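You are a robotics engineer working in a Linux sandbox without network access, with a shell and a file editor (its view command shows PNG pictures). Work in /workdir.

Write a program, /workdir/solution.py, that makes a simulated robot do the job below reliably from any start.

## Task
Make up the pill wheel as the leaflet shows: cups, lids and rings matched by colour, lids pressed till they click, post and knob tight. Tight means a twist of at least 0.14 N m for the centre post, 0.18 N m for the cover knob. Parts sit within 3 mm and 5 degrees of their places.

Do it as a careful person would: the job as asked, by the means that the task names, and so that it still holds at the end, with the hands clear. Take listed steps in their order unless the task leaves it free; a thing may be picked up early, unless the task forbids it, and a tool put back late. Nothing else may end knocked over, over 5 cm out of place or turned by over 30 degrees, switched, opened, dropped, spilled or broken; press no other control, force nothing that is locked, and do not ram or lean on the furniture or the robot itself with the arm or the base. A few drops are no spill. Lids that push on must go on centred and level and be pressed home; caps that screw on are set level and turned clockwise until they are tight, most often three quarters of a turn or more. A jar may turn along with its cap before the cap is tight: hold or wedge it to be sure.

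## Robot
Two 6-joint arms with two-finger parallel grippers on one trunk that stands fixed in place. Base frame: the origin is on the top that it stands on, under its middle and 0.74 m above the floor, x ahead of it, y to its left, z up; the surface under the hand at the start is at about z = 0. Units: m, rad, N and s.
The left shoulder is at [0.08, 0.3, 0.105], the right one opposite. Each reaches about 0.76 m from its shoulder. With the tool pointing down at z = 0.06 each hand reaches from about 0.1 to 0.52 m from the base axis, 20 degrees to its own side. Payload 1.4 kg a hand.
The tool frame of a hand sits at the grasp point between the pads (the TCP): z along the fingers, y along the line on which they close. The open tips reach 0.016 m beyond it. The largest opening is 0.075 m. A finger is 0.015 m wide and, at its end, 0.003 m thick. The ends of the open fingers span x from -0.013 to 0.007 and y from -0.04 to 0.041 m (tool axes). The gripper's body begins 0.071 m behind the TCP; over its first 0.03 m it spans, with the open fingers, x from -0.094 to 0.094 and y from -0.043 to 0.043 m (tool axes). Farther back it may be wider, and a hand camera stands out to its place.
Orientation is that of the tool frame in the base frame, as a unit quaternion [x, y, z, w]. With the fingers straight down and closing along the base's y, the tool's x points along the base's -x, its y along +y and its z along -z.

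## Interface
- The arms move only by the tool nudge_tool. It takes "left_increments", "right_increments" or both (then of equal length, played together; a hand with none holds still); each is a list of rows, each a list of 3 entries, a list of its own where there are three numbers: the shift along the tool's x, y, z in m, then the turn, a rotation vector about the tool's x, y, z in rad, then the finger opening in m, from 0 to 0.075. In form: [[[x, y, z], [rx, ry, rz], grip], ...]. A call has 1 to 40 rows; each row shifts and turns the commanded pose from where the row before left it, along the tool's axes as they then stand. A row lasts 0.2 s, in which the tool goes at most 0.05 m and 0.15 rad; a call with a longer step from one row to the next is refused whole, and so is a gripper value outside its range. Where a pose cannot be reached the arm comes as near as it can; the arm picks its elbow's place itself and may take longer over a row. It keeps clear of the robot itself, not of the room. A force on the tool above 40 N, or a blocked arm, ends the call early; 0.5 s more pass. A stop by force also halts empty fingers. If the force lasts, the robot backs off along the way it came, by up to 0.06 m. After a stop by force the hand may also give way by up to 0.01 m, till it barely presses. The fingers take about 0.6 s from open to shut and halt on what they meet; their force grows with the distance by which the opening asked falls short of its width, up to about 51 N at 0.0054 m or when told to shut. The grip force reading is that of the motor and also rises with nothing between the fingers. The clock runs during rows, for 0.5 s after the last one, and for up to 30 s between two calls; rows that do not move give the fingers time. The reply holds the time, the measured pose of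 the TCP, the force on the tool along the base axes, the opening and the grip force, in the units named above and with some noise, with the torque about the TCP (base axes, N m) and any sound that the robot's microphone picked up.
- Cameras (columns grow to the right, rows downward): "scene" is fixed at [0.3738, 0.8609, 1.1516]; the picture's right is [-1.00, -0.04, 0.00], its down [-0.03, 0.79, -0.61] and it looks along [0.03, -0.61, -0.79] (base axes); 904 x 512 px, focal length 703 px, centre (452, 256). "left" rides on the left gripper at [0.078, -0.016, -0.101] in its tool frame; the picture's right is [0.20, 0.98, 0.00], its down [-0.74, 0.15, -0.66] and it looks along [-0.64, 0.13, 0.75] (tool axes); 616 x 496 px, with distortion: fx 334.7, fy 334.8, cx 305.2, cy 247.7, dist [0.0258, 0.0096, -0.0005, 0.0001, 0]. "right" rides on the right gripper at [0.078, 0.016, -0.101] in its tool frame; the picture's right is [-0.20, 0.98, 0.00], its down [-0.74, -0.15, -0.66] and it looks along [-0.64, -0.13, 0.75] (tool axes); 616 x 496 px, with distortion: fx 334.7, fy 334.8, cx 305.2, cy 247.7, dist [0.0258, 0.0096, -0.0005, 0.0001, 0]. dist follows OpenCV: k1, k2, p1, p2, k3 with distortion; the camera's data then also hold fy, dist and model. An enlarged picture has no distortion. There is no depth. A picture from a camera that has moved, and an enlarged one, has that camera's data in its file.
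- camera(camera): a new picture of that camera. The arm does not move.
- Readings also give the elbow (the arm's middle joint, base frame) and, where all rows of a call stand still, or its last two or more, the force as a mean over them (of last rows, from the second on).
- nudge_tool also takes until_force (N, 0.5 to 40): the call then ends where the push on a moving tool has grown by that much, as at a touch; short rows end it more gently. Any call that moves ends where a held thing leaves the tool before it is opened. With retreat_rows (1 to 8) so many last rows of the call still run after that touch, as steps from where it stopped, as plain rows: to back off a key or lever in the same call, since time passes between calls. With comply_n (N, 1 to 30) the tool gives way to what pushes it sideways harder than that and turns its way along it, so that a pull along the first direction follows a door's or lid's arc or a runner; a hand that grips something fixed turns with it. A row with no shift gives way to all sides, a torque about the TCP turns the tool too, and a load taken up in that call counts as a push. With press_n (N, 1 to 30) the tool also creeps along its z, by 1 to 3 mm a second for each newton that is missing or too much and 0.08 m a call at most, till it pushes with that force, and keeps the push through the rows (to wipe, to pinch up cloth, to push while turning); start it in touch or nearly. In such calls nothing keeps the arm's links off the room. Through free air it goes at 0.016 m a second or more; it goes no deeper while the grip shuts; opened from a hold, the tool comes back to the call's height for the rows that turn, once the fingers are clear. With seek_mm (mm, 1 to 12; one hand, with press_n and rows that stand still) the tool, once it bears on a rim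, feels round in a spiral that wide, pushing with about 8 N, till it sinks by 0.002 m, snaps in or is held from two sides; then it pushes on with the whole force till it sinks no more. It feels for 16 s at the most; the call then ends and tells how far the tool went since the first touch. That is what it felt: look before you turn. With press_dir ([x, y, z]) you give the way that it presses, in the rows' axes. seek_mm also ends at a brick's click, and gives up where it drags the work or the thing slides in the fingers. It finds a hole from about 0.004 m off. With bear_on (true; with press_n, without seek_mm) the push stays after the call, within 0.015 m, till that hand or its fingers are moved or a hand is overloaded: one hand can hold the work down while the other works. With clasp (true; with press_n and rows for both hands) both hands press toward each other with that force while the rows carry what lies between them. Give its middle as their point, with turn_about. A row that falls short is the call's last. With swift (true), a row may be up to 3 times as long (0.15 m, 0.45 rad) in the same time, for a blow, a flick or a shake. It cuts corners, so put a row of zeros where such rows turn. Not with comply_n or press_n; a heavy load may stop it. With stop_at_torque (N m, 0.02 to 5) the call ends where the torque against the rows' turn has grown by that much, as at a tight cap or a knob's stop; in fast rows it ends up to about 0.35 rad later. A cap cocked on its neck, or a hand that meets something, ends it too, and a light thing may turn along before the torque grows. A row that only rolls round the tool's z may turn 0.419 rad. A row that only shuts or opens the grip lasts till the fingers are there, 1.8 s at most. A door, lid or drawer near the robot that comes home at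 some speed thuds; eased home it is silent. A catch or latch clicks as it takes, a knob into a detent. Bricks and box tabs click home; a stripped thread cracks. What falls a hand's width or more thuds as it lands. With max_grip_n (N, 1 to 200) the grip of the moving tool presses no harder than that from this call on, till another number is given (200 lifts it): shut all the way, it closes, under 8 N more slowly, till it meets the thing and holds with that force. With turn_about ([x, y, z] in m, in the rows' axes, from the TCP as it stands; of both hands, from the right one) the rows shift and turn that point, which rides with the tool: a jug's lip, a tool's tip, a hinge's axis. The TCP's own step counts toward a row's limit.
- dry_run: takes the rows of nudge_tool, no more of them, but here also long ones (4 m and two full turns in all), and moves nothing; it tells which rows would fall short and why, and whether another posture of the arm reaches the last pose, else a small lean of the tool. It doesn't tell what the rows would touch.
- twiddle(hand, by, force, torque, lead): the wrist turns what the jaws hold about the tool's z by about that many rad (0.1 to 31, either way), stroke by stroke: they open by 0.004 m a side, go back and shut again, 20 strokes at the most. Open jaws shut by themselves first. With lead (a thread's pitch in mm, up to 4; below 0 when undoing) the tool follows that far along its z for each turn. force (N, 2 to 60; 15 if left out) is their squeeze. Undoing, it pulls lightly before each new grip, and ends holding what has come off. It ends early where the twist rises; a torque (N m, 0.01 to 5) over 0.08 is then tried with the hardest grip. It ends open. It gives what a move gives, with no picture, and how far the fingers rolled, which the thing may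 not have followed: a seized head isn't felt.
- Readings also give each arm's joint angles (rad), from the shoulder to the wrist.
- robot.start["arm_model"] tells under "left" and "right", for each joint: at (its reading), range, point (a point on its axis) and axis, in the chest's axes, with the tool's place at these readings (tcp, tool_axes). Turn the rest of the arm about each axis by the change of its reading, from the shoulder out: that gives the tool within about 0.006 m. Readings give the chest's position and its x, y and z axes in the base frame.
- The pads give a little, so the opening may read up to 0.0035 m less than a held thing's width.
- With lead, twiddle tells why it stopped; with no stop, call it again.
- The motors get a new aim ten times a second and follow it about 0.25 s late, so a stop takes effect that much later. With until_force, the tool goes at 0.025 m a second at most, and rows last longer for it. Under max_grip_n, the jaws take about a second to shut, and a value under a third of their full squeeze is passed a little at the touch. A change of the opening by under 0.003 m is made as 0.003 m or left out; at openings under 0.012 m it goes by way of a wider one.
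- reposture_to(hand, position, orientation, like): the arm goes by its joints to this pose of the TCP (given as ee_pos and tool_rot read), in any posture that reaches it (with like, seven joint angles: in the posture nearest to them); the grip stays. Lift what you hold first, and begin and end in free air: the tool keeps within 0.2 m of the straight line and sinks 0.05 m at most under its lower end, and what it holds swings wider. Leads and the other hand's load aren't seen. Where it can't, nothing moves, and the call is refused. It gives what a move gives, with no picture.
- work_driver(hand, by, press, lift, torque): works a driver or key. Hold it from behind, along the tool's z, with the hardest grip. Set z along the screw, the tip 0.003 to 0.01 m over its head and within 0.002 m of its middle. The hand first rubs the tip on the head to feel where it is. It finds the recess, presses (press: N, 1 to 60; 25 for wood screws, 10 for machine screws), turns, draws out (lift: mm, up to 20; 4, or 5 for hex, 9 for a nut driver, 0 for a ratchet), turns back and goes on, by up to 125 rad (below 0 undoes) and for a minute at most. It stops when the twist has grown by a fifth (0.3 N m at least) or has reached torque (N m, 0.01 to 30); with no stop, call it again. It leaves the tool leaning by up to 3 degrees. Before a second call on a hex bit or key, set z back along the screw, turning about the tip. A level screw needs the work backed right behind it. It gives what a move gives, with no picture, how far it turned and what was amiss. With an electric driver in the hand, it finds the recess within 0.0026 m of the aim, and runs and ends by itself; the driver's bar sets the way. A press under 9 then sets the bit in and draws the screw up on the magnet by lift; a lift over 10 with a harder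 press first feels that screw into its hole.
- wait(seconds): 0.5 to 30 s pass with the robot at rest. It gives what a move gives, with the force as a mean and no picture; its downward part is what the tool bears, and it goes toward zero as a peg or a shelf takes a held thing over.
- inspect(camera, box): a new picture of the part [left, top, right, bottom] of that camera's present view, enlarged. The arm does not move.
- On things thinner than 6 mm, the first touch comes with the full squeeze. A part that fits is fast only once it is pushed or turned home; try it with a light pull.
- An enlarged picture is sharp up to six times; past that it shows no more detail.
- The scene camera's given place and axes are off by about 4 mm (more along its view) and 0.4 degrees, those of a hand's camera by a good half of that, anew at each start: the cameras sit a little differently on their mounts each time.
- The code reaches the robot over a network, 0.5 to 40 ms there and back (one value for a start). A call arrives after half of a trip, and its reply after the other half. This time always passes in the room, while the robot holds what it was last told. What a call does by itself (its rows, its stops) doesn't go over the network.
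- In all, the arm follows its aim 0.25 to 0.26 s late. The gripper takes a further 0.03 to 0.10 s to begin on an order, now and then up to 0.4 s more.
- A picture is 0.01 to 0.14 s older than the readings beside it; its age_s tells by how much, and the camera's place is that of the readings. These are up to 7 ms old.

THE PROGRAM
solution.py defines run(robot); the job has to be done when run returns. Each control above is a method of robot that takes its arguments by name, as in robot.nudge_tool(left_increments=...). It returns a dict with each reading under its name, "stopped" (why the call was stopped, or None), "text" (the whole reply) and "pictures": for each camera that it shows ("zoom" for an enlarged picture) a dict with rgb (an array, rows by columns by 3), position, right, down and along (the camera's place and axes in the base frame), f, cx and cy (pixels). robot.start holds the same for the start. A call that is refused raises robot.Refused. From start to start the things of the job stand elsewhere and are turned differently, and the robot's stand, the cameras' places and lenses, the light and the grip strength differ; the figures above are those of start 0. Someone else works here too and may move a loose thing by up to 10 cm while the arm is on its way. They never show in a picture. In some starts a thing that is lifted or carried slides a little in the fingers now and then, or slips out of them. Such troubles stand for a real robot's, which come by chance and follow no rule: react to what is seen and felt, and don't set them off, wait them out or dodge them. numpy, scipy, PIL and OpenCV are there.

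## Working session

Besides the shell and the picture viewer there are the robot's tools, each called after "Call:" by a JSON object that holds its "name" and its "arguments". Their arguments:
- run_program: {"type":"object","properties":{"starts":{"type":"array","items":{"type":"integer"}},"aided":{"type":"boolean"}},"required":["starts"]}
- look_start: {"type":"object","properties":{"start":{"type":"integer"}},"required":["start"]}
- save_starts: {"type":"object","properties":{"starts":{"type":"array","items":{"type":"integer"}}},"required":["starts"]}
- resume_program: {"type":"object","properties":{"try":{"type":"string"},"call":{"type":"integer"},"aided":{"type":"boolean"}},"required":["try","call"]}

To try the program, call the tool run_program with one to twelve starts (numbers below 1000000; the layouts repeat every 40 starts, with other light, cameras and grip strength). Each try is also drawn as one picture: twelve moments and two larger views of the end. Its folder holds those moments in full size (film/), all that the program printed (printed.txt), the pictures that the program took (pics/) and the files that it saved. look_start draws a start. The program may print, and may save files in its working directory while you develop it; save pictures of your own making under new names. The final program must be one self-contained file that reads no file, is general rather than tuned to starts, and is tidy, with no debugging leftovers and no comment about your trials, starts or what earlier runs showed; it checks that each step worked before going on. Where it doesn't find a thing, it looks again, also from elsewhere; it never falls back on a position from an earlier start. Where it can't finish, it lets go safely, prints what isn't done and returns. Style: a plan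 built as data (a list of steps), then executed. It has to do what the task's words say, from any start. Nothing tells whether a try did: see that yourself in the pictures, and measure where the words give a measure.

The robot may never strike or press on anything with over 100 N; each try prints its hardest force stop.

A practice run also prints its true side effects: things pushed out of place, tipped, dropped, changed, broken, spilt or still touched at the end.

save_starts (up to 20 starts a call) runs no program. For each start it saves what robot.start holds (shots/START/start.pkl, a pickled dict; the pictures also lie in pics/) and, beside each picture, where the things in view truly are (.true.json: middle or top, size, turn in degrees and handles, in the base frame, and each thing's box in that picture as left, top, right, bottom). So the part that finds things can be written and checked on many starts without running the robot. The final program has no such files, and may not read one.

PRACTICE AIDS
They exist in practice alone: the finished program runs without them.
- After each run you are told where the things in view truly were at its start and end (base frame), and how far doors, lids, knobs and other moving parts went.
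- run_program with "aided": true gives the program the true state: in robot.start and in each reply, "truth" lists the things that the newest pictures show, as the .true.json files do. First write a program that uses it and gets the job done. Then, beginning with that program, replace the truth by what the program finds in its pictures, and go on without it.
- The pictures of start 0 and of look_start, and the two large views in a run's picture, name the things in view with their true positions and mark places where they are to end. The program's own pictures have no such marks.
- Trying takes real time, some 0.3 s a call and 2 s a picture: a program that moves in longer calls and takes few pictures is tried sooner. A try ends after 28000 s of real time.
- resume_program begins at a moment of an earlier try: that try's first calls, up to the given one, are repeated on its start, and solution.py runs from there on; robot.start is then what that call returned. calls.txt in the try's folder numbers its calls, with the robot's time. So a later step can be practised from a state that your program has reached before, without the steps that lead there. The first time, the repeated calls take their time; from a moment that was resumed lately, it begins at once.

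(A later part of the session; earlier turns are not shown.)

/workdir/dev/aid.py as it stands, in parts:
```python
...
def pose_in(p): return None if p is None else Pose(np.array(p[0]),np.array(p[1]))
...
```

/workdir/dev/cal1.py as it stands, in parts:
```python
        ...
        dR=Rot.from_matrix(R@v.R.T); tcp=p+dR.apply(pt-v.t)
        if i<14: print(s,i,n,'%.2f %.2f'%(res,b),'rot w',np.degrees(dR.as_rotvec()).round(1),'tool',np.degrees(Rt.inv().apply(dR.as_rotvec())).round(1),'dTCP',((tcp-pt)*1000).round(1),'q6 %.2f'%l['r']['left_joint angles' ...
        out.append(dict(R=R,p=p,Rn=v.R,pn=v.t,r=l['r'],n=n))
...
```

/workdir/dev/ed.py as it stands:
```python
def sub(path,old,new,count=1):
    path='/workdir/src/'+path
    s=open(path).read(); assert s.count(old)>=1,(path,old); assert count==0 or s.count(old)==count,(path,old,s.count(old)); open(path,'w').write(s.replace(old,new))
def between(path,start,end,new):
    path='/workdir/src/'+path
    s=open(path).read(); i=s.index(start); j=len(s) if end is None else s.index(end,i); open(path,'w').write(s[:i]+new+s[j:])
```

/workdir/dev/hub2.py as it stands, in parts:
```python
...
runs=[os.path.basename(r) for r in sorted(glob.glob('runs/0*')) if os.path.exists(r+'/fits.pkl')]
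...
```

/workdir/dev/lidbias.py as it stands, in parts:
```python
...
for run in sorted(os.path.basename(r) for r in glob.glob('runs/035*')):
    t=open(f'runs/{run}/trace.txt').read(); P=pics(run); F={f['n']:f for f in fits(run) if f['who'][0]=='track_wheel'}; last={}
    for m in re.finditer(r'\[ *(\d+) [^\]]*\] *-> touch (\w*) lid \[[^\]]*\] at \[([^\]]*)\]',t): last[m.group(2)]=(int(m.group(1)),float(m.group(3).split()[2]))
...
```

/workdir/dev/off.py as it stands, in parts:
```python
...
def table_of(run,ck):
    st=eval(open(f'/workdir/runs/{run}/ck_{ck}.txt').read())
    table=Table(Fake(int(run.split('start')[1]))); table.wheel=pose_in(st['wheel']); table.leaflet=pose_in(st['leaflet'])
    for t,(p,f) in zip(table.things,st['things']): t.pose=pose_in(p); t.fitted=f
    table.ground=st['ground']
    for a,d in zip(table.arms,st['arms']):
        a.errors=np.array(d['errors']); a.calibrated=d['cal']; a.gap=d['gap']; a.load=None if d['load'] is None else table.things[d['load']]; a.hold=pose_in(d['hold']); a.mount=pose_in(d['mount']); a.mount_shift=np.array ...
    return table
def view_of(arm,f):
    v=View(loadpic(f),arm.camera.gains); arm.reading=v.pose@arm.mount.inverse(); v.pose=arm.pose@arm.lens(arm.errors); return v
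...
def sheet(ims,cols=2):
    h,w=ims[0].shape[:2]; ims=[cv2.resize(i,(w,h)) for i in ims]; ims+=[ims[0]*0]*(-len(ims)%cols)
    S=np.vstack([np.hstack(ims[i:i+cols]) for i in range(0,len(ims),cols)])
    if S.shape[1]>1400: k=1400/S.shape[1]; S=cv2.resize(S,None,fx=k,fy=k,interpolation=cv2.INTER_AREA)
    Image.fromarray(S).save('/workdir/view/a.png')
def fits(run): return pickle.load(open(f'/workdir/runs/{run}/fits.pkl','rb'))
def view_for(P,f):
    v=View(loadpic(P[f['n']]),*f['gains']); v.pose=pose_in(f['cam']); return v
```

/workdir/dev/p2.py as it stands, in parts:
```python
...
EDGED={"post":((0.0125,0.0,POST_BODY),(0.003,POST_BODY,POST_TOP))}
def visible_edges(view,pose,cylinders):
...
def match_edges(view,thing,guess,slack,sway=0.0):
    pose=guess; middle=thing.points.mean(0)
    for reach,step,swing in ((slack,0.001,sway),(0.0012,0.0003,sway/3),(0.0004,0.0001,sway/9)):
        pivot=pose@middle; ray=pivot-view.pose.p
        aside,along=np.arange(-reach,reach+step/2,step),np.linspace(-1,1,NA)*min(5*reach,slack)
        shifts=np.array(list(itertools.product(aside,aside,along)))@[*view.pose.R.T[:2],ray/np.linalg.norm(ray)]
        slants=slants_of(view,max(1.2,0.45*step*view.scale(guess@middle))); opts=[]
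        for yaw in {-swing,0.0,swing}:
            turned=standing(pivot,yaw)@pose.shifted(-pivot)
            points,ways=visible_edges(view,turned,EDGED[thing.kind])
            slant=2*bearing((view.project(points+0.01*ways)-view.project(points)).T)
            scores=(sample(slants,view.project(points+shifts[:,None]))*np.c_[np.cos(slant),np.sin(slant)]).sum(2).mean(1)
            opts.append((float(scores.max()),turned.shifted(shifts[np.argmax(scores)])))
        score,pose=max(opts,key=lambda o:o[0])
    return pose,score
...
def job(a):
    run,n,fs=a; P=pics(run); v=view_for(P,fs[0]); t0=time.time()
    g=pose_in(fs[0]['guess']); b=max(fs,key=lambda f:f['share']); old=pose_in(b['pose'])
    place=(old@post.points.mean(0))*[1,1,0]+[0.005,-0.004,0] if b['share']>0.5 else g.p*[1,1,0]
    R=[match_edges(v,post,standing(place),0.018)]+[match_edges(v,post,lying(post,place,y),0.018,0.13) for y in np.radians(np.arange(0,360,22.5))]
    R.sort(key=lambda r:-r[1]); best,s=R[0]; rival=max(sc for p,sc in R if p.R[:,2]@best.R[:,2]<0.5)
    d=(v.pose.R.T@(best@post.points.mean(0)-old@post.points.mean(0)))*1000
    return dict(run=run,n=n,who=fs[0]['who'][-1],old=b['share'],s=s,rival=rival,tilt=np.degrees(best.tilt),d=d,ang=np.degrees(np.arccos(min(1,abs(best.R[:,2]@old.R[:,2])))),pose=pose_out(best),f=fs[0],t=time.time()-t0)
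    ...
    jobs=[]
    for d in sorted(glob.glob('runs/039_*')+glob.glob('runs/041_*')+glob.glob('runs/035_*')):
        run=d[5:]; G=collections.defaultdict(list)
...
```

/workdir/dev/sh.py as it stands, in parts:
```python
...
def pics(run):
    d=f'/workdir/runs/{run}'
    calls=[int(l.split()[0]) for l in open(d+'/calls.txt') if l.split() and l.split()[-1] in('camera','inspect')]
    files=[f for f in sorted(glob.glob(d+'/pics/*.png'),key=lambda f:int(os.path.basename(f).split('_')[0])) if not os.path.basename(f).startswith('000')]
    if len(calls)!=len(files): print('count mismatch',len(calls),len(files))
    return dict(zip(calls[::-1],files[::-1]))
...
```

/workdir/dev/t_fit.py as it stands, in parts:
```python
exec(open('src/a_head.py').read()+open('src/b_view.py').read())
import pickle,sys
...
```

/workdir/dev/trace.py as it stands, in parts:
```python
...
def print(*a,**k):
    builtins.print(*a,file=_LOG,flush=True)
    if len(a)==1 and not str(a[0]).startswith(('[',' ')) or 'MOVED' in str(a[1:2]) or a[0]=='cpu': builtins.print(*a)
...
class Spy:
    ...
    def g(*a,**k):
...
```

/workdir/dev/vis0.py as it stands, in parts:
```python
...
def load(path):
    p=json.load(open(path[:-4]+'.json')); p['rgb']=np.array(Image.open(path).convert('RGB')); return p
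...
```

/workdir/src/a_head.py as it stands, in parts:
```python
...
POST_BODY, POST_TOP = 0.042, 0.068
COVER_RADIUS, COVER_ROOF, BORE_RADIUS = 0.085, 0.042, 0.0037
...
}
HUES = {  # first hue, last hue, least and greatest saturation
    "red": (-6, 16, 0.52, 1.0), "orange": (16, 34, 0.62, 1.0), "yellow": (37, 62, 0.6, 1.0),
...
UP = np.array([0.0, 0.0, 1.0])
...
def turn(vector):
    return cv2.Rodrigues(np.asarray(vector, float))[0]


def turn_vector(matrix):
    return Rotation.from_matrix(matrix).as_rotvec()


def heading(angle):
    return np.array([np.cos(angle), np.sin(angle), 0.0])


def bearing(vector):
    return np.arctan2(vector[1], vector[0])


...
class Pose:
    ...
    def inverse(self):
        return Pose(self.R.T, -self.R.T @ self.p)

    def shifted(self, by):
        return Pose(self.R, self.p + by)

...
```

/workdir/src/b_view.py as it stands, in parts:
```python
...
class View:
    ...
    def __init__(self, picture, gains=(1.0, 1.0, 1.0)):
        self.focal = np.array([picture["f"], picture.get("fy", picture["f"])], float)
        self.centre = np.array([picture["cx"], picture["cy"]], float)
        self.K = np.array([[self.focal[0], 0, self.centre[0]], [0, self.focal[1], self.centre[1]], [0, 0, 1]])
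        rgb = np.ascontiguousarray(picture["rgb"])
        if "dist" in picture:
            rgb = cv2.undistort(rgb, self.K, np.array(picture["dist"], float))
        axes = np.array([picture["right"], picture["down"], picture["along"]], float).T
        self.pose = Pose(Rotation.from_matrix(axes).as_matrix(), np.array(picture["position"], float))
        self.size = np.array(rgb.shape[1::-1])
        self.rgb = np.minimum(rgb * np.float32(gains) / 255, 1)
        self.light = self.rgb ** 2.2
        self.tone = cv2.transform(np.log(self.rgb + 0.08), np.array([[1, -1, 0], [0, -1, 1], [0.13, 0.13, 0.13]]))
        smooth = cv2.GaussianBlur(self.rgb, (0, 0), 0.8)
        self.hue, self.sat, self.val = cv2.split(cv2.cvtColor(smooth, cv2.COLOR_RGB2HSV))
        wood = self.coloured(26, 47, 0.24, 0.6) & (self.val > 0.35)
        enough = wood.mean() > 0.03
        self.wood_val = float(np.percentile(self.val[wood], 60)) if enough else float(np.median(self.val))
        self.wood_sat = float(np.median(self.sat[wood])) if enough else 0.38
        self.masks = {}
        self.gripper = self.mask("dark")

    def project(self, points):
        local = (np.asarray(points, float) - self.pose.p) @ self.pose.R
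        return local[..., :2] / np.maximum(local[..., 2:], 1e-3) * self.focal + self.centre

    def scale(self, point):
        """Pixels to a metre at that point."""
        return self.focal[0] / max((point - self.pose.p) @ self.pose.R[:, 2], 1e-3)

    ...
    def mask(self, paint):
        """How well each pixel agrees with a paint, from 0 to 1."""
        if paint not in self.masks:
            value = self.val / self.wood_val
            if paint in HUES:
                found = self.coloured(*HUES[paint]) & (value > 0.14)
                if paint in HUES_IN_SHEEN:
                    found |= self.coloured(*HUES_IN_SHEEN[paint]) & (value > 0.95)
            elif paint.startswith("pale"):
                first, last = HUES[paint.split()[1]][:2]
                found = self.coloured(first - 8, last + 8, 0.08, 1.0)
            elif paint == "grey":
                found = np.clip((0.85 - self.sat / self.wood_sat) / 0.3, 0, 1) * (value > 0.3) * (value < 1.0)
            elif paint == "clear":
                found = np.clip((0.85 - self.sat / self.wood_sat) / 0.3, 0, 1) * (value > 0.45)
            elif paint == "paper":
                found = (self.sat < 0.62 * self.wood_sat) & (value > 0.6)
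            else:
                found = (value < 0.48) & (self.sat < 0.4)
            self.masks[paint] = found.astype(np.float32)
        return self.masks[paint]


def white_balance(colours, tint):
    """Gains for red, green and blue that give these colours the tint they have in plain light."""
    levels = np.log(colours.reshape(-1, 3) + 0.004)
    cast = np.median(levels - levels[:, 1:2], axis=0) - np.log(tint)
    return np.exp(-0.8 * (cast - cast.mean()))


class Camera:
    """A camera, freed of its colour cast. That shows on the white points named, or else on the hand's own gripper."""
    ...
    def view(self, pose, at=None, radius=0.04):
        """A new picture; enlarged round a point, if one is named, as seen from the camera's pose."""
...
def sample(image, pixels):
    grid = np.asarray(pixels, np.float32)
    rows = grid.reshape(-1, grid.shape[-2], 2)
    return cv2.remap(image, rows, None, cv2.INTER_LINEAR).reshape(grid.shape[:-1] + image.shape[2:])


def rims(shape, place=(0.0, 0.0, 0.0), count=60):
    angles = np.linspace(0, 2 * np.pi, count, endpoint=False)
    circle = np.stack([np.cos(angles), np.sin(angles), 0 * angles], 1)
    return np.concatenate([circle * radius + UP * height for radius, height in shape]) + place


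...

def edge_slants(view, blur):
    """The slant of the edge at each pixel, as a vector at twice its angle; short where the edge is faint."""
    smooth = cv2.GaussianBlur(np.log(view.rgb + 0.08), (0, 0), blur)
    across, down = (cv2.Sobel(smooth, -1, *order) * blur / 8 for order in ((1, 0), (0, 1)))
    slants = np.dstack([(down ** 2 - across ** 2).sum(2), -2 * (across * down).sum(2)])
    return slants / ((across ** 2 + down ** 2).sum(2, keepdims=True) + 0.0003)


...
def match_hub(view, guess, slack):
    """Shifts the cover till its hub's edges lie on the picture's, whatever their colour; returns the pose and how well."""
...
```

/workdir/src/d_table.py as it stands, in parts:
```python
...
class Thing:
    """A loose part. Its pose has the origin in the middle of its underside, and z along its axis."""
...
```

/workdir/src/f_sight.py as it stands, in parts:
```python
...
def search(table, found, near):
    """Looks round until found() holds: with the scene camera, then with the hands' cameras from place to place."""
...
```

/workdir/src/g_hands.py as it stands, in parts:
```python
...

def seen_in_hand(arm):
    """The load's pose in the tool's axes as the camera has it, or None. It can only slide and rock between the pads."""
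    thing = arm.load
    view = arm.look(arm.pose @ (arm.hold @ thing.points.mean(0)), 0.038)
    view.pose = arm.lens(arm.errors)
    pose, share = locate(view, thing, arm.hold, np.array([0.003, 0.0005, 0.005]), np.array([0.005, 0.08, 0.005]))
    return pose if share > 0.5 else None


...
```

```bash
cd /workdir && cat > dev/p3.py <<'E'
exec(open('/workdir/dev/p2.py').read().split("if __name__")[0])
out=pickle.load(open('dev/p2.pkl','rb'))
for o in out: o['scene']=o['f']['cam'][1][2]>0.6
for scene in (0,1):
  for hi in (1,0):
    S=sorted([o for o in out if o['scene']==scene and (o['old']>0.5)==hi],key=lambda o:o['s'])
    print('scene',scene,'old high',hi,len(S),'t %.1f'%np.mean([o['t'] for o in S]))
    print(' s',np.round(np.percentile([o['s'] for o in S],[0,5,10,25,50,75,90,95,100]),2),'margin',np.round(np.percentile([o['s']-o['rival'] for o in S],[0,5,10,25,50,75,90,95,100]),2))
    if hi:
        print(' d',np.percentile([np.hypot(*o['d'][:2]) for o in S],[50,90,100]),'dz',np.percentile([o['d'][2] for o in S],[5,50,95]),'ang',np.percentile([o['ang'] for o in S],[50,90,100]))
    for o in (S[:5] if hi else S[::-1][:22]): print('   ',o['run'],o['n'],o['who'],'old %.2f s %.2f rival %.2f tilt %.0f'%(o['old'],o['s'],o['rival'],o['tilt']),o['d'],'%.0f'%o['ang'])
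E
python dev/p3.py
```

```text
scene 0 old high 1 87 t 2.2
 s [0.4  0.58 0.61 0.65 0.68 0.71 0.73 0.74 0.77] margin [0.02 0.05 0.08 0.16 0.2  0.25 0.4  0.45 0.48]
 d [ 0.49  1.52 11.22] dz [-4.65  0.66 23.65] ang [0.14 1.27 3.51]
    039_start2025 180 examine_post old 0.56 s 0.40 rival 0.38 tilt 0 [ 1.87 -7.3   2.99] 0
    039_start2025 147 examine_post old 0.70 s 0.45 rival 0.41 tilt 90 [ -3.29 -10.73  30.83] 4
    041_start3030 149 survey old 0.75 s 0.46 rival 0.39 tilt 90 [-0.21 -0.25 -1.67] 0
    039_start2015 251 examine_post old 0.73 s 0.55 rival 0.50 tilt 90 [ 0.47 -1.06 34.61] 1
    041_start3030 159 survey old 0.73 s 0.58 rival 0.45 tilt 90 [ 1.18 -1.95 -5.19] 0
scene 0 old high 0 91 t 2.1
 s [0.19 0.23 0.25 0.33 0.38 0.59 0.72 0.74 0.76] margin [0.   0.   0.01 0.03 0.06 0.15 0.27 0.42 0.5 ]
    035_start2000 221 examine_post old 0.41 s 0.76 rival 0.26 tilt 0 [ 0.19  0.48 -3.33] 0
    041_start3036 211 survey old 0.34 s 0.76 rival 0.49 tilt 0 [-0.16 -0.26  1.59] 0
    035_start2001 190 examine_post old 0.50 s 0.76 rival 0.31 tilt 0 [-0.25 -0.67  2.27] 0
    035_start2012 192 examine_post old 0.48 s 0.75 rival 0.27 tilt 0 [-0.04 -1.4   5.5 ] 0
    041_start3036 283 survey old 0.30 s 0.74 rival 0.47 tilt 0 [-0.57 -2.09  7.92] 0
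    041_start3036 227 survey old 0.39 s 0.73 rival 0.49 tilt 0 [-0.03 -0.1  -0.2 ] 0
    039_start2015 297 examine_post old 0.48 s 0.73 rival 0.29 tilt 0 [-0.01 -0.67  3.02] 0
    035_start2012 196 examine_post old 0.41 s 0.73 rival 0.28 tilt 0 [ 0.37  1.23 -6.34] 0
    041_start3036 300 survey old 0.39 s 0.72 rival 0.42 tilt 0 [-1.26 -1.75  2.97] 0
    039_start2015 293 examine_post old 0.47 s 0.72 rival 0.33 tilt 0 [ 0.3  -1.09  4.47] 0
    041_start3036 182 examine_post old 0.45 s 0.72 rival 0.49 tilt 0 [-0.42  0.13  1.57] 0
    041_start3036 350 survey old 0.50 s 0.72 rival 0.38 tilt 0 [-0.84 -0.2  -2.3 ] 0
    039_start2017 226 examine_post old 0.48 s 0.72 rival 0.51 tilt 0 [-0.57  0.05  1.95] 0
    041_start3036 245 examine_post old 0.20 s 0.72 rival 0.56 tilt 0 [ -8.28  -7.55 -15.94] 90
    041_start3036 255 examine_post old 0.50 s 0.71 rival 0.54 tilt 0 [-0.58  0.22  5.23] 0
    041_start3036 203 survey old 0.47 s 0.71 rival 0.51 tilt 0 [ 0.06 -0.76  2.94] 0
    041_start3036 291 survey old 0.34 s 0.71 rival 0.54 tilt 0 [  7.52 -13.93 -31.28] 90
    041_start3036 276 survey old 0.50 s 0.71 rival 0.51 tilt 0 [ 0.16  0.28 -0.64] 0
    041_start3036 311 survey old 0.44 s 0.71 rival 0.51 tilt 0 [ 1.81 -0.1   2.8 ] 0
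    041_start3036 171 examine_post old 0.19 s 0.71 rival 0.50 tilt 0 [  5.5  -11.77  -8.54] 90
    041_start3036 369 examine_post old 0.23 s 0.70 rival 0.57 tilt 0 [ -7.86  -8.09 -17.91] 90
    041_start3036 219 survey old 0.34 s 0.69 rival 0.54 tilt 0 [ 0.8  -7.28  3.02] 0
scene 1 old high 1 34 t 2.1
 s [0.35 0.51 0.57 0.65 0.69 0.73 0.76 0.77 0.83] margin [0.03 0.04 0.07 0.12 0.15 0.19 0.24 0.26 0.39]
 d [ 1.12  2.99 25.77] dz [-14.1    6.61  22.34] ang [ 0.55  2.24 90.  ]
    041_start3030 136 survey old 0.52 s 0.35 rival 0.30 tilt 90 [-0.26  2.05 11.91] 1
    035_start2008 15 survey old 0.56 s 0.44 rival 0.41 tilt 0 [ -9.08 -24.12 -14.73] 90
    035_start2009 15 survey old 0.88 s 0.55 rival 0.41 tilt 90 [ -2.02   2.31 -13.76] 5
    039_start2021 15 survey old 0.66 s 0.57 rival 0.54 tilt 90 [-0.79 -0.79 10.3 ] 1
    039_start2028 15 survey old 0.62 s 0.58 rival 0.51 tilt 90 [-1.64  0.96 -3.74] 2
scene 1 old high 0 90 t 2.0
 s [0.18 0.22 0.26 0.29 0.34 0.38 0.41 0.42 0.47] margin [0.   0.   0.01 0.01 0.02 0.05 0.07 0.08 0.12]
    039_start2025 185 survey old 0.48 s 0.47 rival 0.35 tilt 90 [ -8.67  13.59 -14.38] 2
    039_start2025 186 survey old 0.38 s 0.46 rival 0.39 tilt 90 [ 14.96  25.91 -15.4 ] 90
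    035_start2006 169 survey old 0.39 s 0.43 rival 0.38 tilt 90 [ 6.23 22.19 13.07] 4
    041_start3036 269 survey old 0.31 s 0.43 rival 0.41 tilt 90 [  1.84   6.23 -28.71] 1
    041_start3036 262 survey old 0.46 s 0.43 rival 0.36 tilt 90 [ 17.01 -12.03  14.  ] 87
    035_start2006 168 survey old 0.00 s 0.42 rival 0.37 tilt 90 [-7.03 15.16  1.82] 90
    035_start2005 37 survey old 0.42 s 0.41 rival 0.40 tilt 90 [2.48 9.84 1.42] 90
    041_start3036 196 survey old 0.31 s 0.41 rival 0.40 tilt 90 [  2.33   6.09 -27.95] 0
    041_start3030 42 survey old 0.44 s 0.41 rival 0.36 tilt 90 [-8.03 31.97  5.44] 53
    035_start2005 16 survey old 0.42 s 0.41 rival 0.40 tilt 90 [-5.04  7.99 17.6 ] 90
    041_start3030 118 survey old 0.48 s 0.41 rival 0.36 tilt 90 [-32.45   7.36  24.53] 16
    035_start2005 138 survey old 0.42 s 0.41 rival 0.40 tilt 90 [-2.79 -6.12  1.46] 90
    035_start2005 131 survey old 0.42 s 0.41 rival 0.40 tilt 90 [-9.24 -4.98 17.6 ] 90
    035_start2005 84 survey old 0.38 s 0.40 rival 0.32 tilt 90 [ 16.26   6.2  -25.54] 3
    041_start3036 264 survey old 0.46 s 0.40 rival 0.35 tilt 90 [  6.79  -0.81 -17.05] 86
    041_start3030 15 survey old 0.42 s 0.39 rival 0.35 tilt 90 [-7.82 32.5   5.53] 54
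    039_start2029 17 survey old 0.38 s 0.39 rival 0.36 tilt 0 [ -9.82  -9.58 -32.58] 90
    039_start2029 79 survey old 0.31 s 0.39 rival 0.36 tilt 0 [ -9.55  -9.51 -32.55] 90
    039_start2029 36 survey old 0.35 s 0.39 rival 0.36 tilt 0 [ -9.49  -9.69 -32.72] 90
    041_start3036 248 survey old 0.44 s 0.39 rival 0.35 tilt 90 [ 16.88 -11.42  13.06] 84
    035_start2005 132 survey old 0.31 s 0.38 rival 0.37 tilt 90 [-23.92  -9.37 -31.14] 1
    041_start3036 189 survey old 0.48 s 0.38 rival 0.29 tilt 90 [ 16.07 -11.94  12.93] 85
```

```bash
cd /workdir && cat > dev/p4.py <<'E'
exec(open('/workdir/dev/p2.py').read().split("if __name__")[0])
out=pickle.load(open('dev/p2.pkl','rb')); ims=[]
for a in sys.argv[2:]:
    r,n=a.split(':'); o=next(o for o in out if o['run'].endswith(r) and o['n']==int(n))
    v=view_for(pics(o['run']),o['f']); im=(v.rgb*255).astype(np.uint8).copy()
    for u in v.project(visible_edges(v,pose_in(o['pose']),EDGED['post'])[0]): cv2.circle(im,tuple(np.round(u).astype(int).tolist()),2,(0,255,0),-1)
    if im.shape[1]>700: im=im[8:504,144:760].copy()
    cv2.putText(im,a+' %.2f'%o['s'],(8,28),0,0.9,(255,0,0),2); ims.append(im)
sheet(ims,int(sys.argv[1]))
E
python dev/p4.py 3 2025:180 2025:147 3030:149 2015:251 3030:136 2008:15 2021:15 2009:15 2025:185
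```

```text
(no output)
```

View /workdir/view/a.png

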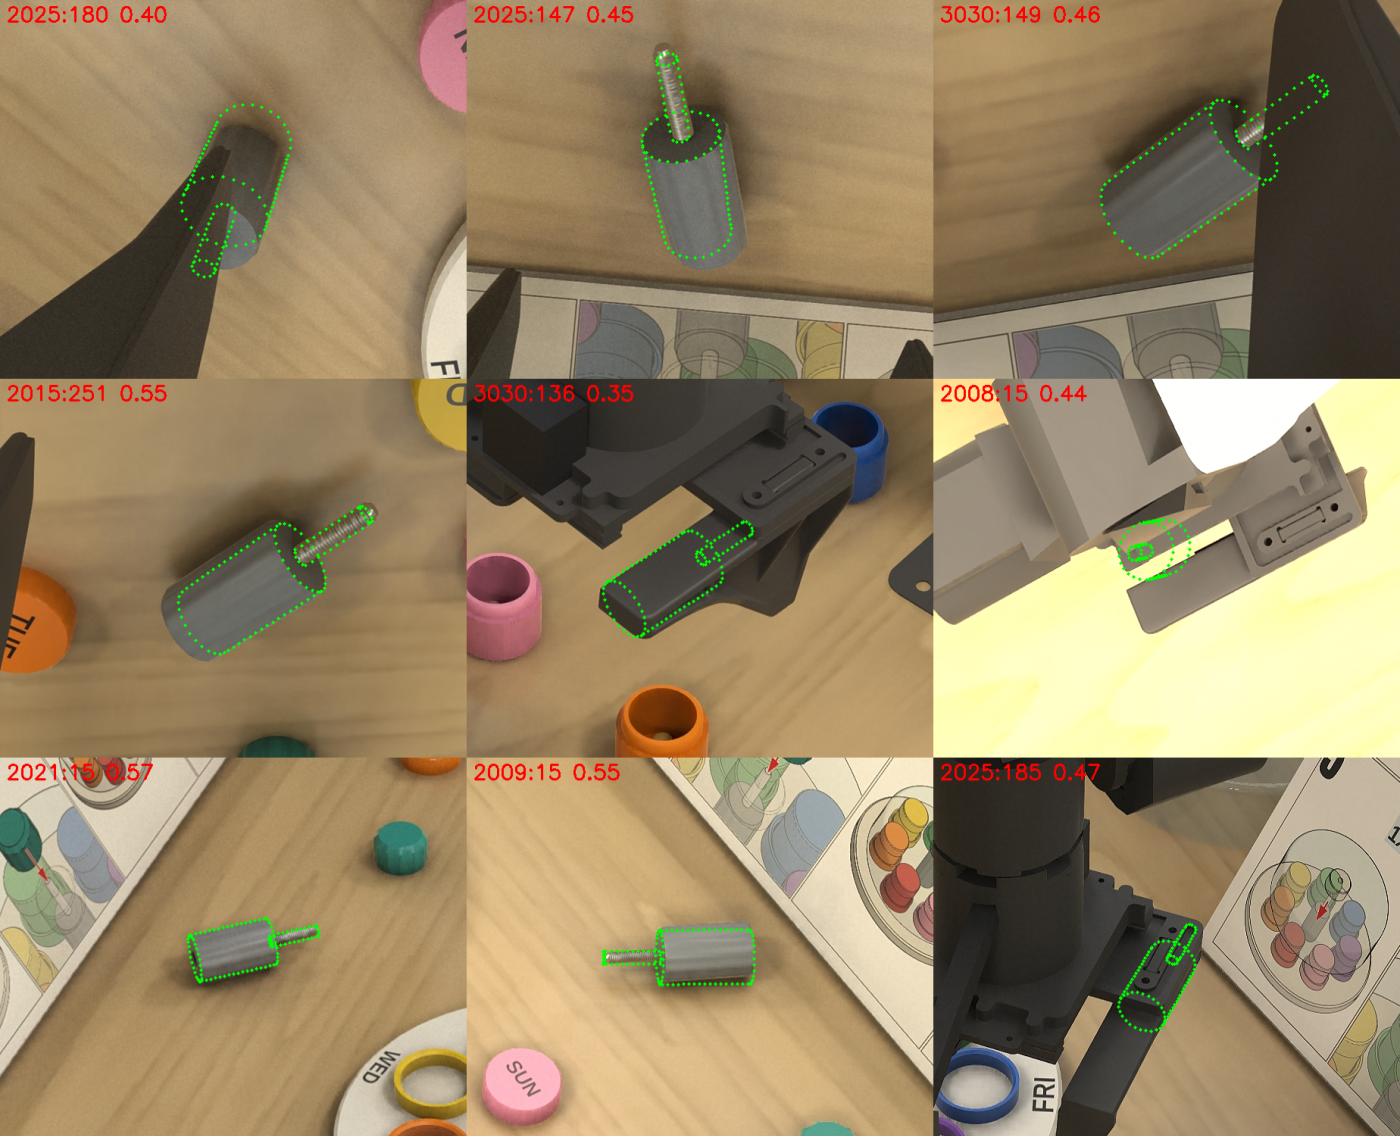

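```bash
cd /workdir && cat > dev/p5.py <<'E'
exec(open('/workdir/dev/p2.py').read().split("if __name__")[0].replace("(slack,0.001,sway),(0.0012,0.0003","(slack,STEP,sway),(0.0012,0.0003"))
out=pickle.load(open('dev/p2.pkl','rb'))
S=sorted([o for o in out if o['old']>0.6],key=lambda o:o['s']-o['rival'])[:14]
def job2(o):
    global NA,STEP
    fs=[f for f in fits(o['run']) if f['n']==o['n']]; s=f"{o['run']} {o['n']} {o['s']:.2f}/{o['rival']:.2f}"
    for NA,STEP in ((7,0.001),(7,0.0015)):
        r=job((o['run'],o['n'],fs)); s+=f" | {r['s']:.2f}/{r['rival']:.2f} {r['d']} {r['t']:.1f}s"
    return s
from multiprocessing import Pool
with Pool(2) as p: print('\n'.join(p.map(job2,S)))
E
OMP_NUM_THREADS=1 python dev/p5.py
```

```text
039_start2021 15 0.57/0.54 | 0.57/0.54 [-0.79 -0.79 10.3 ] 5.7s | 0.57/0.54 [-0.85 -0.84 10.96] 2.6s
039_start2025 147 0.45/0.41 | 0.59/0.41 [ 0.32 -5.16 14.93] 5.5s | 0.64/0.41 [ 0.11 -1.45  6.  ] 2.6s
039_start2015 251 0.55/0.50 | 0.67/0.51 [-0.23 -0.2   2.  ] 5.1s | 0.60/0.51 [-0.25 -0.29  6.66] 2.9s
039_start2028 15 0.58/0.51 | 0.58/0.51 [-1.43  0.9  -3.17] 5.2s | 0.58/0.52 [ 4.76 -2.64  8.18] 2.5s
041_start3030 149 0.46/0.39 | 0.46/0.39 [-0.19 -0.21 -1.68] 5.9s | 0.46/0.39 [ 0.   -0.2  -1.01] 2.7s
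035_start2008 16 0.60/0.53 | 0.60/0.53 [ 0.69 -1.48  9.32] 4.9s | 0.61/0.53 [ 1.06 -3.9  25.1 ] 2.5s
039_start2024 118 0.60/0.51 | 0.61/0.51 [ 0.01  0.37 -1.09] 6.0s | 0.61/0.51 [ 0.01  0.37 -1.09] 2.7s
035_start2000 15 0.67/0.56 | 0.67/0.56 [ 1.05 -0.07  5.72] 5.0s | 0.66/0.56 [ 2.07 -0.11 13.64] 2.5s
041_start3036 177 0.78/0.67 | 0.78/0.67 [ 0.14 -0.16  3.38] 5.6s | 0.78/0.67 [ 0.1   0.2  -1.27] 2.7s
035_start2012 162 0.64/0.53 | 0.64/0.53 [ 0.13  0.14 -1.77] 6.5s | 0.64/0.53 [ 0.05  0.11 -1.8 ] 3.0s
041_start3036 250 0.76/0.64 | 0.76/0.64 [ 0.25 -1.06 11.29] 5.4s | 0.76/0.65 [ 0.15 -0.49  5.31] 3.2s
039_start2013 159 0.61/0.49 | 0.62/0.49 [-0.31 -0.17 -1.64] 6.2s | 0.62/0.51 [-0.24 -0.11 -1.62] 2.6s
035_start2008 132 0.63/0.51 | 0.63/0.51 [-0.09  0.17 -2.31] 5.7s | 0.63/0.51 [-0.09  0.16 -2.31] 2.6s
039_start2024 15 0.68/0.55 | 0.68/0.55 [ 2.33  0.25 10.15] 5.5s | 0.68/0.56 [ 2.6   0.34 11.45] 2.3s
```

```bash
cd /workdir && python - <<'E'
import sys; sys.path.insert(0,'dev')
from ed import *
s=open('src/b_view.py').read(); i=s.index('def edge_slants')
s=s[:i]+'''def visible_edges(view, pose, cylinders):
    """Points on the edges of a stack of cylinders that face the camera, and the way that each edge runs."""
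    eye = pose.inverse() @ view.pose.p
    near, circles, sides = heading(bearing(eye)), [], []
    for radius, bottom, top in cylinders:
        for height, whole in {bottom: eye[2] < bottom, top: eye[2] > top}.items():
            circles += [point for point in rims(((radius, height),), count=6 + int(radius / 0.0006)) if whole or point @ near > 0]
        sides += [side * radius * np.cross(UP, near) + UP * height for side in (-1, 1) for height in np.arange(top, bottom, -0.0022)]
    return pose @ np.array(circles + sides), np.vstack([np.cross(UP, circles), [0.01 * UP] * len(sides)]) @ pose.R.T


def match_edges(view, cylinders, guess, slack, sway):
    """Shifts and turns the stack till its edges lie on the picture's, whatever their colour; returns the pose and how well."""
    def best_shift(pose):
        points, ways = visible_edges(view, pose, cylinders)
        slant = 2 * bearing((view.project(points + 0.01 * ways) - view.project(points)).T)
        scores = (sample(slants, view.project(points + shifts[:, None])) * np.c_[np.cos(slant), np.sin(slant)]).sum(2).mean(1)
        return pose.shifted(shifts[np.argmax(scores)]), float(scores.max())

    pose, middle, swing = guess, UP * np.mean([ends for _, *ends in cylinders]), sway * np.ones(3)
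    for reach, step in ((slack, 0.001), (0.002, 0.0005), (0.0012, 0.0003), (0.0004, 0.0001)):
        pivot, swing = pose @ middle, 0.55 * swing
        ray = (pivot - view.pose.p) / np.linalg.norm(pivot - view.pose.p)
        aside, along = np.arange(-reach, reach + step / 2, step), np.linspace(-1, 1, 7) * min(5 * reach, slack)
        shifts = np.array(list(itertools.product(aside, aside, along))) @ [*view.pose.R.T[:2], ray]
        slants = view.edge_slants(round(max(1.2, 0.45 * step * view.scale(pivot)), 1))
        turns = [turn(side * swing) for side in ((-1, 0, 1) if np.max(sway) > 0.01 else (0,))]
        pose, score = max((best_shift(Pose(R, pivot) @ pose.shifted(-pivot)) for R in turns), key=lambda pair: pair[1])
    return pose, score


'''
open('src/b_view.py','w').write(s)
sub('b_view.py','''        return self.masks[paint]
''','''        return self.masks[paint]

    def edge_slants(self, blur):
        """The slant of the edge at each pixel, as a vector at twice its angle; short where the edge is faint."""
        if blur not in self.slants:
            smooth = cv2.GaussianBlur(np.log(self.rgb + 0.08), (0, 0), blur)
            across, down = (cv2.Sobel(smooth, -1, *order) * blur / 8 for order in ((1, 0), (0, 1)))
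            slants = np.dstack([(down ** 2 - across ** 2).sum(2), -2 * (across * down).sum(2)])
            self.slants[blur] = slants / ((across ** 2 + down ** 2).sum(2, keepdims=True) + 0.0003)
        return self.slants[blur]
''')
sub('b_view.py','self.masks = {}','self.masks, self.slants = {}, {}')
sub('a_head.py','''HUES = {  #''','''COLOURLESS = {  # told by their edges alone: radius, bottom and top of each cylinder
    "post": ((0.0125, 0.0, POST_BODY), (0.003, POST_BODY, POST_TOP)),
    "cover": ((0.0169, 0.04, 0.0558), (0.016, 0.057, 0.057), (BORE_RADIUS, 0.057, 0.057)),
}
HUES = {  #''')
E
cat dev/hub2.py | head -60
```

```text
exec(open('/workdir/dev/off.py').read())
import re,time
runs=[os.path.basename(r) for r in sorted(glob.glob('runs/0*')) if os.path.exists(r+'/fits.pkl')]
cover=Thing('cover','white')
for run in runs:
    P=pics(run); F=fits(run); seen=set(); out=[]
    for f in F:
        if f['solids'][0][0]=='white' and f['who'][0]=='pinpoint' and f['n'] not in seen:
            seen.add(f['n']); v=view_for(P,f); g=pose_in(f['guess']); g=standing([*g.p[:2],0]); t=time.time()
            p,s=pinpoint(v,cover,g,0.03 if f['who'][1]=='readings' else 0.018)
            out.append('%d%s%s %.2f'%(f['n'],f['who'][1][0]+('S' if v.pose.p[2]>0.8 else ''),(p.p*1000).round().astype(int).tolist(),s))
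        if f['solids'][0][0]=='white' and f['who'][0]=='height_on_axis':
            v=view_for(P,f); g=pose_in(f['guess']); p,s=locate(v,cover,g,0.006); out.append('H%s'%((p.p-g.p)*1000).round(1))
    T={t['name']:t for t in json.load(open(f"shots/{run.split('start')[1]}/pics/000_scene.true.json"))['things']}
    print(run[9:],T.get('clear cover',{}).get('centre'),' '.join(out).replace(', ',','))
```

```bash
cd /workdir && cat > dev/p6.py <<'E'
exec(open('/workdir/dev/off.py').read())
import re
s=open('old/src_039/b_view.py').read(); exec(s[s.index('def edge_slants'):])
post=Thing('post','grey'); mid=post.points.mean(0)
def job(run):
    P=pics(run); out=[]
    for f in fits(run):
        if f['solids'][0][0]=='grey' and 'readings' not in f['who']:
            who=next(w for w in f['who'] if w in('seen_in_hand','height_on_axis','take')); v=view_for(P,f); g=pose_in(f['guess']); old=pose_in(f['pose'])
            if who=='take': g=g.shifted(np.array([0.004,-0.003,0]))
            p,s=match_edges(v,COLOURLESS['post'],g,0.018 if who=='take' else np.max(f['slack']),f['sway'])
            d=(p@mid-old@mid)*1000
            out.append((who,run,f['n'],f['share'],s,v.pose.R.T@d if who=='take' else (p@mid-g@mid)*1000,(old@mid-g@mid)*1000,np.degrees(turn_vector(p.R@g.R.T)),np.degrees(turn_vector(old.R@g.R.T))))
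    m=re.search(r'\[ *(\d+) .*pin cover',open(f'runs/{run}/trace.txt').read())
    if m:
        t=table_of(run,'post'); v=view_of(t.left,P[int(m.group(1))])
        a,sa=match_hub(v,t.cover.pose,0.03); b,sb=match_edges(v,COLOURLESS['cover'],t.cover.pose,0.03,1e-4)
        out.append(('cover',run,int(m.group(1)),sa,sb,v.pose.R.T@(b.p-a.p)*1000))
    return out
from multiprocessing import Pool
with Pool(2) as p: R=sum(p.map(job,[d[5:] for d in sorted(glob.glob('runs/039_*')+glob.glob('runs/041_*'))]),[])
np.set_printoptions(precision=1)
for r in sorted(R,key=lambda r:r[0]):
    if r[0]!='take' or r[4]<0.55 or np.abs(r[5]).max()>3: print(r[0][:6],r[1][9:],r[2],'%.2f %.2f'%r[3:5],*r[5:7 if r[0]!='take' else 6],*([round(r[7][1],1),round(r[8][1],1)] if r[0][0]=='s' else []))
print(len([r for r in R if r[0]=='take']))
E
OMP_NUM_THREADS=1 python dev/p6.py
```

```text
cover 2011 1023 0.84 0.73 [-0.   0.3 -0.6]
cover 2013 967 0.77 0.68 [-0.  0. -0.]
cover 2015 1076 0.70 0.54 [ 0.3 -5.3 14.3]
cover 2017 996 0.82 0.72 [-0.1  0.3 -0.6]
cover 2018 1108 0.90 0.90 [-0.   0.5 -1.1]
cover 2020 923 0.89 0.80 [-0.   0.6 -1.2]
cover 2021 952 0.90 0.83 [-0.   0.3 -0.6]
cover 2024 912 0.81 0.72 [ 0.2  0.1 -0. ]
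cover 2025 997 0.75 0.67 [ 0. -0. -0.]
cover 2027 1209 0.88 0.86 [-0.1  0.5 -1.3]
cover 2028 902 0.93 0.93 [ 0.   0.1 -0. ]
cover 2029 864 0.13 0.14 [18.3 16.3 49. ]
cover 3007 1081 0.78 0.69 [-0.1 -0.1 -0. ]
cover 3030 1030 0.94 0.94 [-0.   0.3 -0.6]
cover 3039 1330 0.73 0.66 [0.1 0.  0. ]
height 2011 256 0.44 0.61 [ 3.2 -0.9 -0.6] [0.2 0.  4.3]
height 2011 320 0.52 0.71 [ 1.2  4.3 -5.7] [0.2 0.4 0.1]
height 2013 254 0.50 0.68 [ 1.7 -0.5  2.3] [0.  0.1 5. ]
height 2013 320 0.45 0.72 [-0.6  2.1 -5.1] [-0.2 -0.2 -1.2]
height 2015 346 0.52 0.63 [-0.6 -0.6  4.5] [-0.2  0.   4.7]
height 2015 414 0.59 0.72 [ 0.5  3.2 -5.9] [-0.1  0.2 -1.2]
height 2017 269 0.52 0.63 [ 3.2 -0.5 -0.6] [0.  0.2 4.4]
height 2017 336 0.62 0.76 [ 0.4  3.  -5.2] [-0.   0.  -0.7]
height 2018 247 0.45 0.60 [-1.7  1.1  6.1] [ 0.  -0.   4.5]
height 2018 317 0.47 0.71 [ 1.1  2.4 -4.7] [ 0.2  0.5 -1.6]
height 2020 186 0.59 0.61 [ 3.3 -0.8 -0.5] [0.1 0.2 4.3]
height 2020 252 0.48 0.70 [ 0.4  2.4 -4.9] [ 0.  -0.1 -1.3]
height 2021 223 0.52 0.66 [3.5 0.1 0.3] [0.4 1.2 5.1]
height 2021 287 0.53 0.69 [-0.   2.5 -4.8] [-0.1 -0.1 -0.5]
height 2024 182 0.50 0.75 [ 2.3 -0.6  1.2] [ 0.2 -0.1  4.4]
height 2024 245 0.53 0.64 [-0.4 -1.7  1. ] [-0.1 -0.4 -0.3]
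height 2025 241 0.48 0.67 [ 2.5 -0.9  0.6] [-0.1  0.   4.4]
height 2025 308 0.69 0.65 [ 0.2 -0.8 -0.7] [ 0.1 -0.1 -1. ]
height 2027 189 0.48 0.60 [-1.8  0.6  6.3] [0.1 0.1 4.8]
height 2027 251 0.72 0.68 [ 0.4  2.4 -4.9] [ 0.3  0.3 -1.6]
height 2028 190 0.55 0.65 [-0.8  1.2  5.4] [0.4 0.4 4.6]
height 2028 257 0.75 0.66 [ 0.3 -1.4  1.4] [ 0.2 -0.2  0.1]
height 2029 216 0.41 0.75 [ 2.5 -0.5  1.4] [ 0.1 -0.2  4.7]
height 2029 278 0.66 0.67 [ 0.1 -1.7  0.3] [ 0.1  0.  -0.9]
height 3007 231 0.50 0.69 [ 3.3 -0.6 -0.4] [ 0.1 -0.1  4.3]
height 3007 299 0.50 0.69 [ 0.4  3.2 -5.1] [ 0.6 -0.  -0.6]
height 3030 321 0.28 0.66 [2.3 1.8 0.6] [-0.3  0.1  4.8]
height 3030 325 0.47 0.74 [ 2.  -0.4  0.8] [0.4 0.2 4.1]
height 3030 392 0.50 0.67 [ 0.7 -1.3  0.5] [ 0.  -0.  -0.5]
height 3039 222 0.45 0.75 [ 2.9 -1.5 -0.5] [ 0.1 -0.3  4.1]
height 3039 289 0.59 0.67 [ 0.3  2.9 -5.3] [-0.1  0.2 -1.2]
seen_i 2011 163 0.67 0.64 [-0.4  1.1  2.6] [-1.   0.5  4.8] 1.9 3.1
seen_i 2011 192 0.52 0.64 [-1.2  0.5  3. ] [-0.  -0.3  0.7] 1.1 -1.4
seen_i 2011 197 0.58 0.66 [-1.1  0.4  1.6] [ 1.8 -0.1 -3.7] 0.3 -1.6
seen_i 2011 229 0.48 0.66 [0.1 0.1 0.5] [-1.2 -0.3  2.1] 1.8 -0.2
seen_i 2011 234 0.56 0.67 [-1.3  0.4  1.9] [ 1.2  0.1 -1.5] 0.0 -3.1
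seen_i 2013 172 0.75 0.53 [-0.2 -0.5  3.5] [ 0.7 -0.2  1. ] -0.4 4.2
seen_i 2013 196 0.73 0.62 [ 0.4 -0.5  0.4] [-0.5  0.1  3.9] -1.3 2.2
seen_i 2013 221 0.54 0.69 [-1.8  0.5  3.4] [ 1.2 -0.2 -0.7] 1.1 -1.5
seen_i 2013 226 0.58 0.65 [-2.6  0.3  3.3] [ 1.3 -0.  -2.3] 0.7 -2.4
seen_i 2015 236 0.52 0.56 [-0.5 -0.   2.2] [ 0.7  0.5 -0.6] -1.4 2.5
seen_i 2015 279 0.31 0.63 [-2.4  0.9  3. ] [-3.5  0.4  3.1] 0.8 1.6
seen_i 2015 312 0.52 0.63 [-1.3  0.9  1.1] [ 1.3  0.  -3.1] 2.5 -2.7
seen_i 2015 317 0.50 0.64 [-2.8  1.   3.7] [ 1.1  0.1 -1.4] 1.2 -4.0
seen_i 2017 213 0.59 0.65 [-2.5 -0.7  0.6] [-2.2  0.   0.8] -1.0 -0.5
seen_i 2017 242 0.69 0.62 [-2.7  1.1  4. ] [ 2.1 -0.1 -3.3] 0.4 -3.9
seen_i 2017 247 0.83 0.64 [-0.9  0.2  1.7] [ 1.  -0.1 -1.5] -1.4 -4.2
seen_i 2018 192 0.81 0.54 [ 0.4 -0.   0.1] [-0.2  0.1  1.3] -5.1 -3.7
seen_i 2018 218 0.60 0.69 [-3.9  0.1  4.1] [-0.8 -0.2 -0.1] 0.4 -3.5
seen_i 2018 223 0.67 0.69 [-3.6  0.2  4.8] [ 0.1 -0.1 -0.4] 0.3 -4.5
seen_i 2020 126 0.73 0.53 [ 1.3 -0.8 -2.2] [0.5 0.2 0.7] 1.4 2.8
seen_i 2020 151 0.46 0.62 [ 0.4  0.1 -1.9] [ 0.4  0.  -3.2] 1.8 -2.4
seen_i 2020 156 0.56 0.65 [-1.9  0.3  0.4] [ 0.7  0.2 -3.5] 0.4 -3.0
seen_i 2021 138 0.77 0.68 [ 2.5 -0.7 -5.2] [ 1.6 -0.1 -1.7] 0.0 3.7
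seen_i 2021 165 0.65 0.68 [-0.8  0.4  1.1] [ 3.4 -0.2 -5.9] -0.3 -3.0
seen_i 2021 170 0.75 0.69 [-2.8  0.4  4.7] [-1.9  0.   3.2] -0.3 -0.7
seen_i 2021 197 0.35 0.68 [-2.4  0.6  0.8] [-0.6 -0.  -2.9] 0.7 -0.3
seen_i 2021 202 0.65 0.66 [-3.1  0.5 -0. ] [-0.4  0.2 -2.7] -2.1 -1.5
seen_i 2024 132 0.71 0.65 [-0.4 -0.4 -1.6] [0.3 0.1 0.1] -0.4 3.4
seen_i 2024 156 0.73 0.71 [ 0.2 -0.1 -0.3] [ 1.8 -0.1 -2.1] -1.4 -3.5
seen_i 2024 161 0.46 0.74 [-2.6  0.6  3.4] [-0.1 -0.3 -2.3] 0.0 0.9
seen_i 2025 160 0.70 0.61 [ 3.8  1.2 -3.5] [0.4 0.2 2.7] 1.3 3.5
seen_i 2025 211 0.54 0.63 [-2.9  0.4  2.3] [ 1.3  0.  -2.5] -1.8 -3.2
seen_i 2025 216 0.62 0.69 [-3.   0.2  4.1] [ 1.   0.  -1.6] -0.4 -3.6
seen_i 2027 134 0.70 0.62 [-0.6  1.2 -0.3] [-0.4  0.3  2.2] -0.3 3.4
seen_i 2027 160 0.52 0.64 [ 1.2 -0.1 -1.7] [ 2.   0.  -4.5] 2.1 -2.7
seen_i 2027 165 0.58 0.64 [-2.8  0.7  4.9] [ 1.2 -0.1 -1.2] 0.4 -3.9
seen_i 2028 137 0.54 0.71 [-3.4 -0.2  3.6] [-1.5  0.   0.9] 0.4 -1.0
seen_i 2028 164 0.56 0.72 [ 0.1  0.5 -0.2] [ 3.1 -0.  -5.2] 0.8 -3.6
seen_i 2028 169 0.57 0.71 [-2.   0.4  2.7] [-0.7 -0.1 -0.9] -0.4 0.8
seen_i 2029 143 0.73 0.55 [0.1 0.1 0.5] [ 1.2 -0.4 -2.5] -1.5 4.0
seen_i 2029 167 0.69 0.61 [ 2.3  0.7 -1.6] [ 3.6 -0.4 -4.7] -4.7 -2.0
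seen_i 2029 191 0.65 0.71 [-2.1 -0.1 -2.3] [-2.3  0.  -2.8] 1.7 -1.4
seen_i 2029 196 0.54 0.74 [-1.3  0.4  2.2] [ 0.8  0.  -1.2] 0.8 -1.5
seen_i 3007 142 0.78 0.48 [1.  1.1 3.5] [1.8 0.5 1.1] -0.7 4.1
seen_i 3007 172 0.47 0.60 [ 1.7  1.6 -2.2] [-1.8  0.6  2. ] 0.4 -1.0
seen_i 3007 199 0.67 0.64 [0.1 0.6 0.5] [ 1.7 -0.  -3.1] 3.1 -3.1
seen_i 3007 204 0.65 0.67 [-3.8  0.9  5. ] [ 0.7  0.  -1.2] 0.0 -3.8
seen_i 3030 238 0.60 0.61 [-0.9  1.   2.3] [ 1.   0.7 -0.7] -1.0 -0.2
seen_i 3030 264 0.75 0.55 [ 4.1 -0.3 -5.2] [ 1.9  0.5 -1.2] 1.4 3.0
seen_i 3030 290 0.56 0.62 [ 1.7  1.  -3.7] [ 2.8  0.3 -8.2] 0.4 -1.2
seen_i 3030 295 0.67 0.64 [-2.1  1.2  5. ] [ 1.3  0.4 -0.2] 0.3 -3.0
seen_i 3036 132 0.75 0.53 [-1.2  0.2  1. ] [ 0.5 -0.1 -3. ] -1.0 4.2
seen_i 3036 157 0.39 0.59 [-0.3 -0.4 -2.9] [-0.6  0.1  0.3] -2.3 0.7
seen_i 3039 131 0.65 0.52 [0.5 0.2 0.4] [-0.1  0.6  0.4] 0.4 2.2
seen_i 3039 158 0.72 0.66 [ 1.3 -0.4 -1. ] [ 2.  -0.2  0.3] -0.4 3.8
seen_i 3039 187 0.52 0.68 [ 1.3 -0.  -0.5] [ 0.4 -0.2 -0.7] 2.9 -2.7
seen_i 3039 192 0.52 0.64 [-0.1 -0.1  0.4] [-0.1 -0.1  0. ] -1.8 -2.6
take 2011 155 0.69 0.72 [-0.2 -2.4  4.3]
take 2011 182 0.66 0.64 [ 0.3  0.1 -4.1]
take 2013 189 0.81 0.58 [ 1.6 -3.6  7.4]
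take 2013 213 0.73 0.64 [ 0.1  0.8 -5.7]
take 2015 255 0.00 0.09 [-17.5 -13.5   7.3]
take 2015 272 0.53 0.66 [-0.5 -3.4 11.6]
take 2017 234 0.67 0.65 [-0.   0.2 -3.6]
take 2018 184 0.80 0.51 [ 0.1  0.2 -0. ]
take 2020 144 0.53 0.59 [-0.   0.1 -3.3]
take 2021 157 0.59 0.65 [ 0.  -0.9  3.3]
take 2021 190 0.55 0.59 [ 0.3  0.1 -3.9]
take 2024 122 0.91 0.72 [-0.2 -2.7  4.7]
take 2025 132 0.00 0.11 [ -5.3 -15.    1. ]
take 2025 153 0.67 0.68 [-0.1 -2.8  4.5]
take 2027 153 0.55 0.62 [-0.   0.2 -5.8]
take 2028 129 0.64 0.77 [ 0. -1.  4.]
take 3007 165 0.83 0.62 [ 0.   1.3 -5.7]
take 3007 192 0.55 0.66 [ 0.2  0.  -4.7]
take 3030 281 0.69 0.65 [ 0.2 -0.8  3.2]
take 3036 149 0.59 0.80 [ 0.4 -2.2  7.8]
take 3039 124 0.70 0.50 [ 0.9 -2.5 13.3]
take 3039 149 0.72 0.66 [ 1.4 -2.   4.1]
42
```

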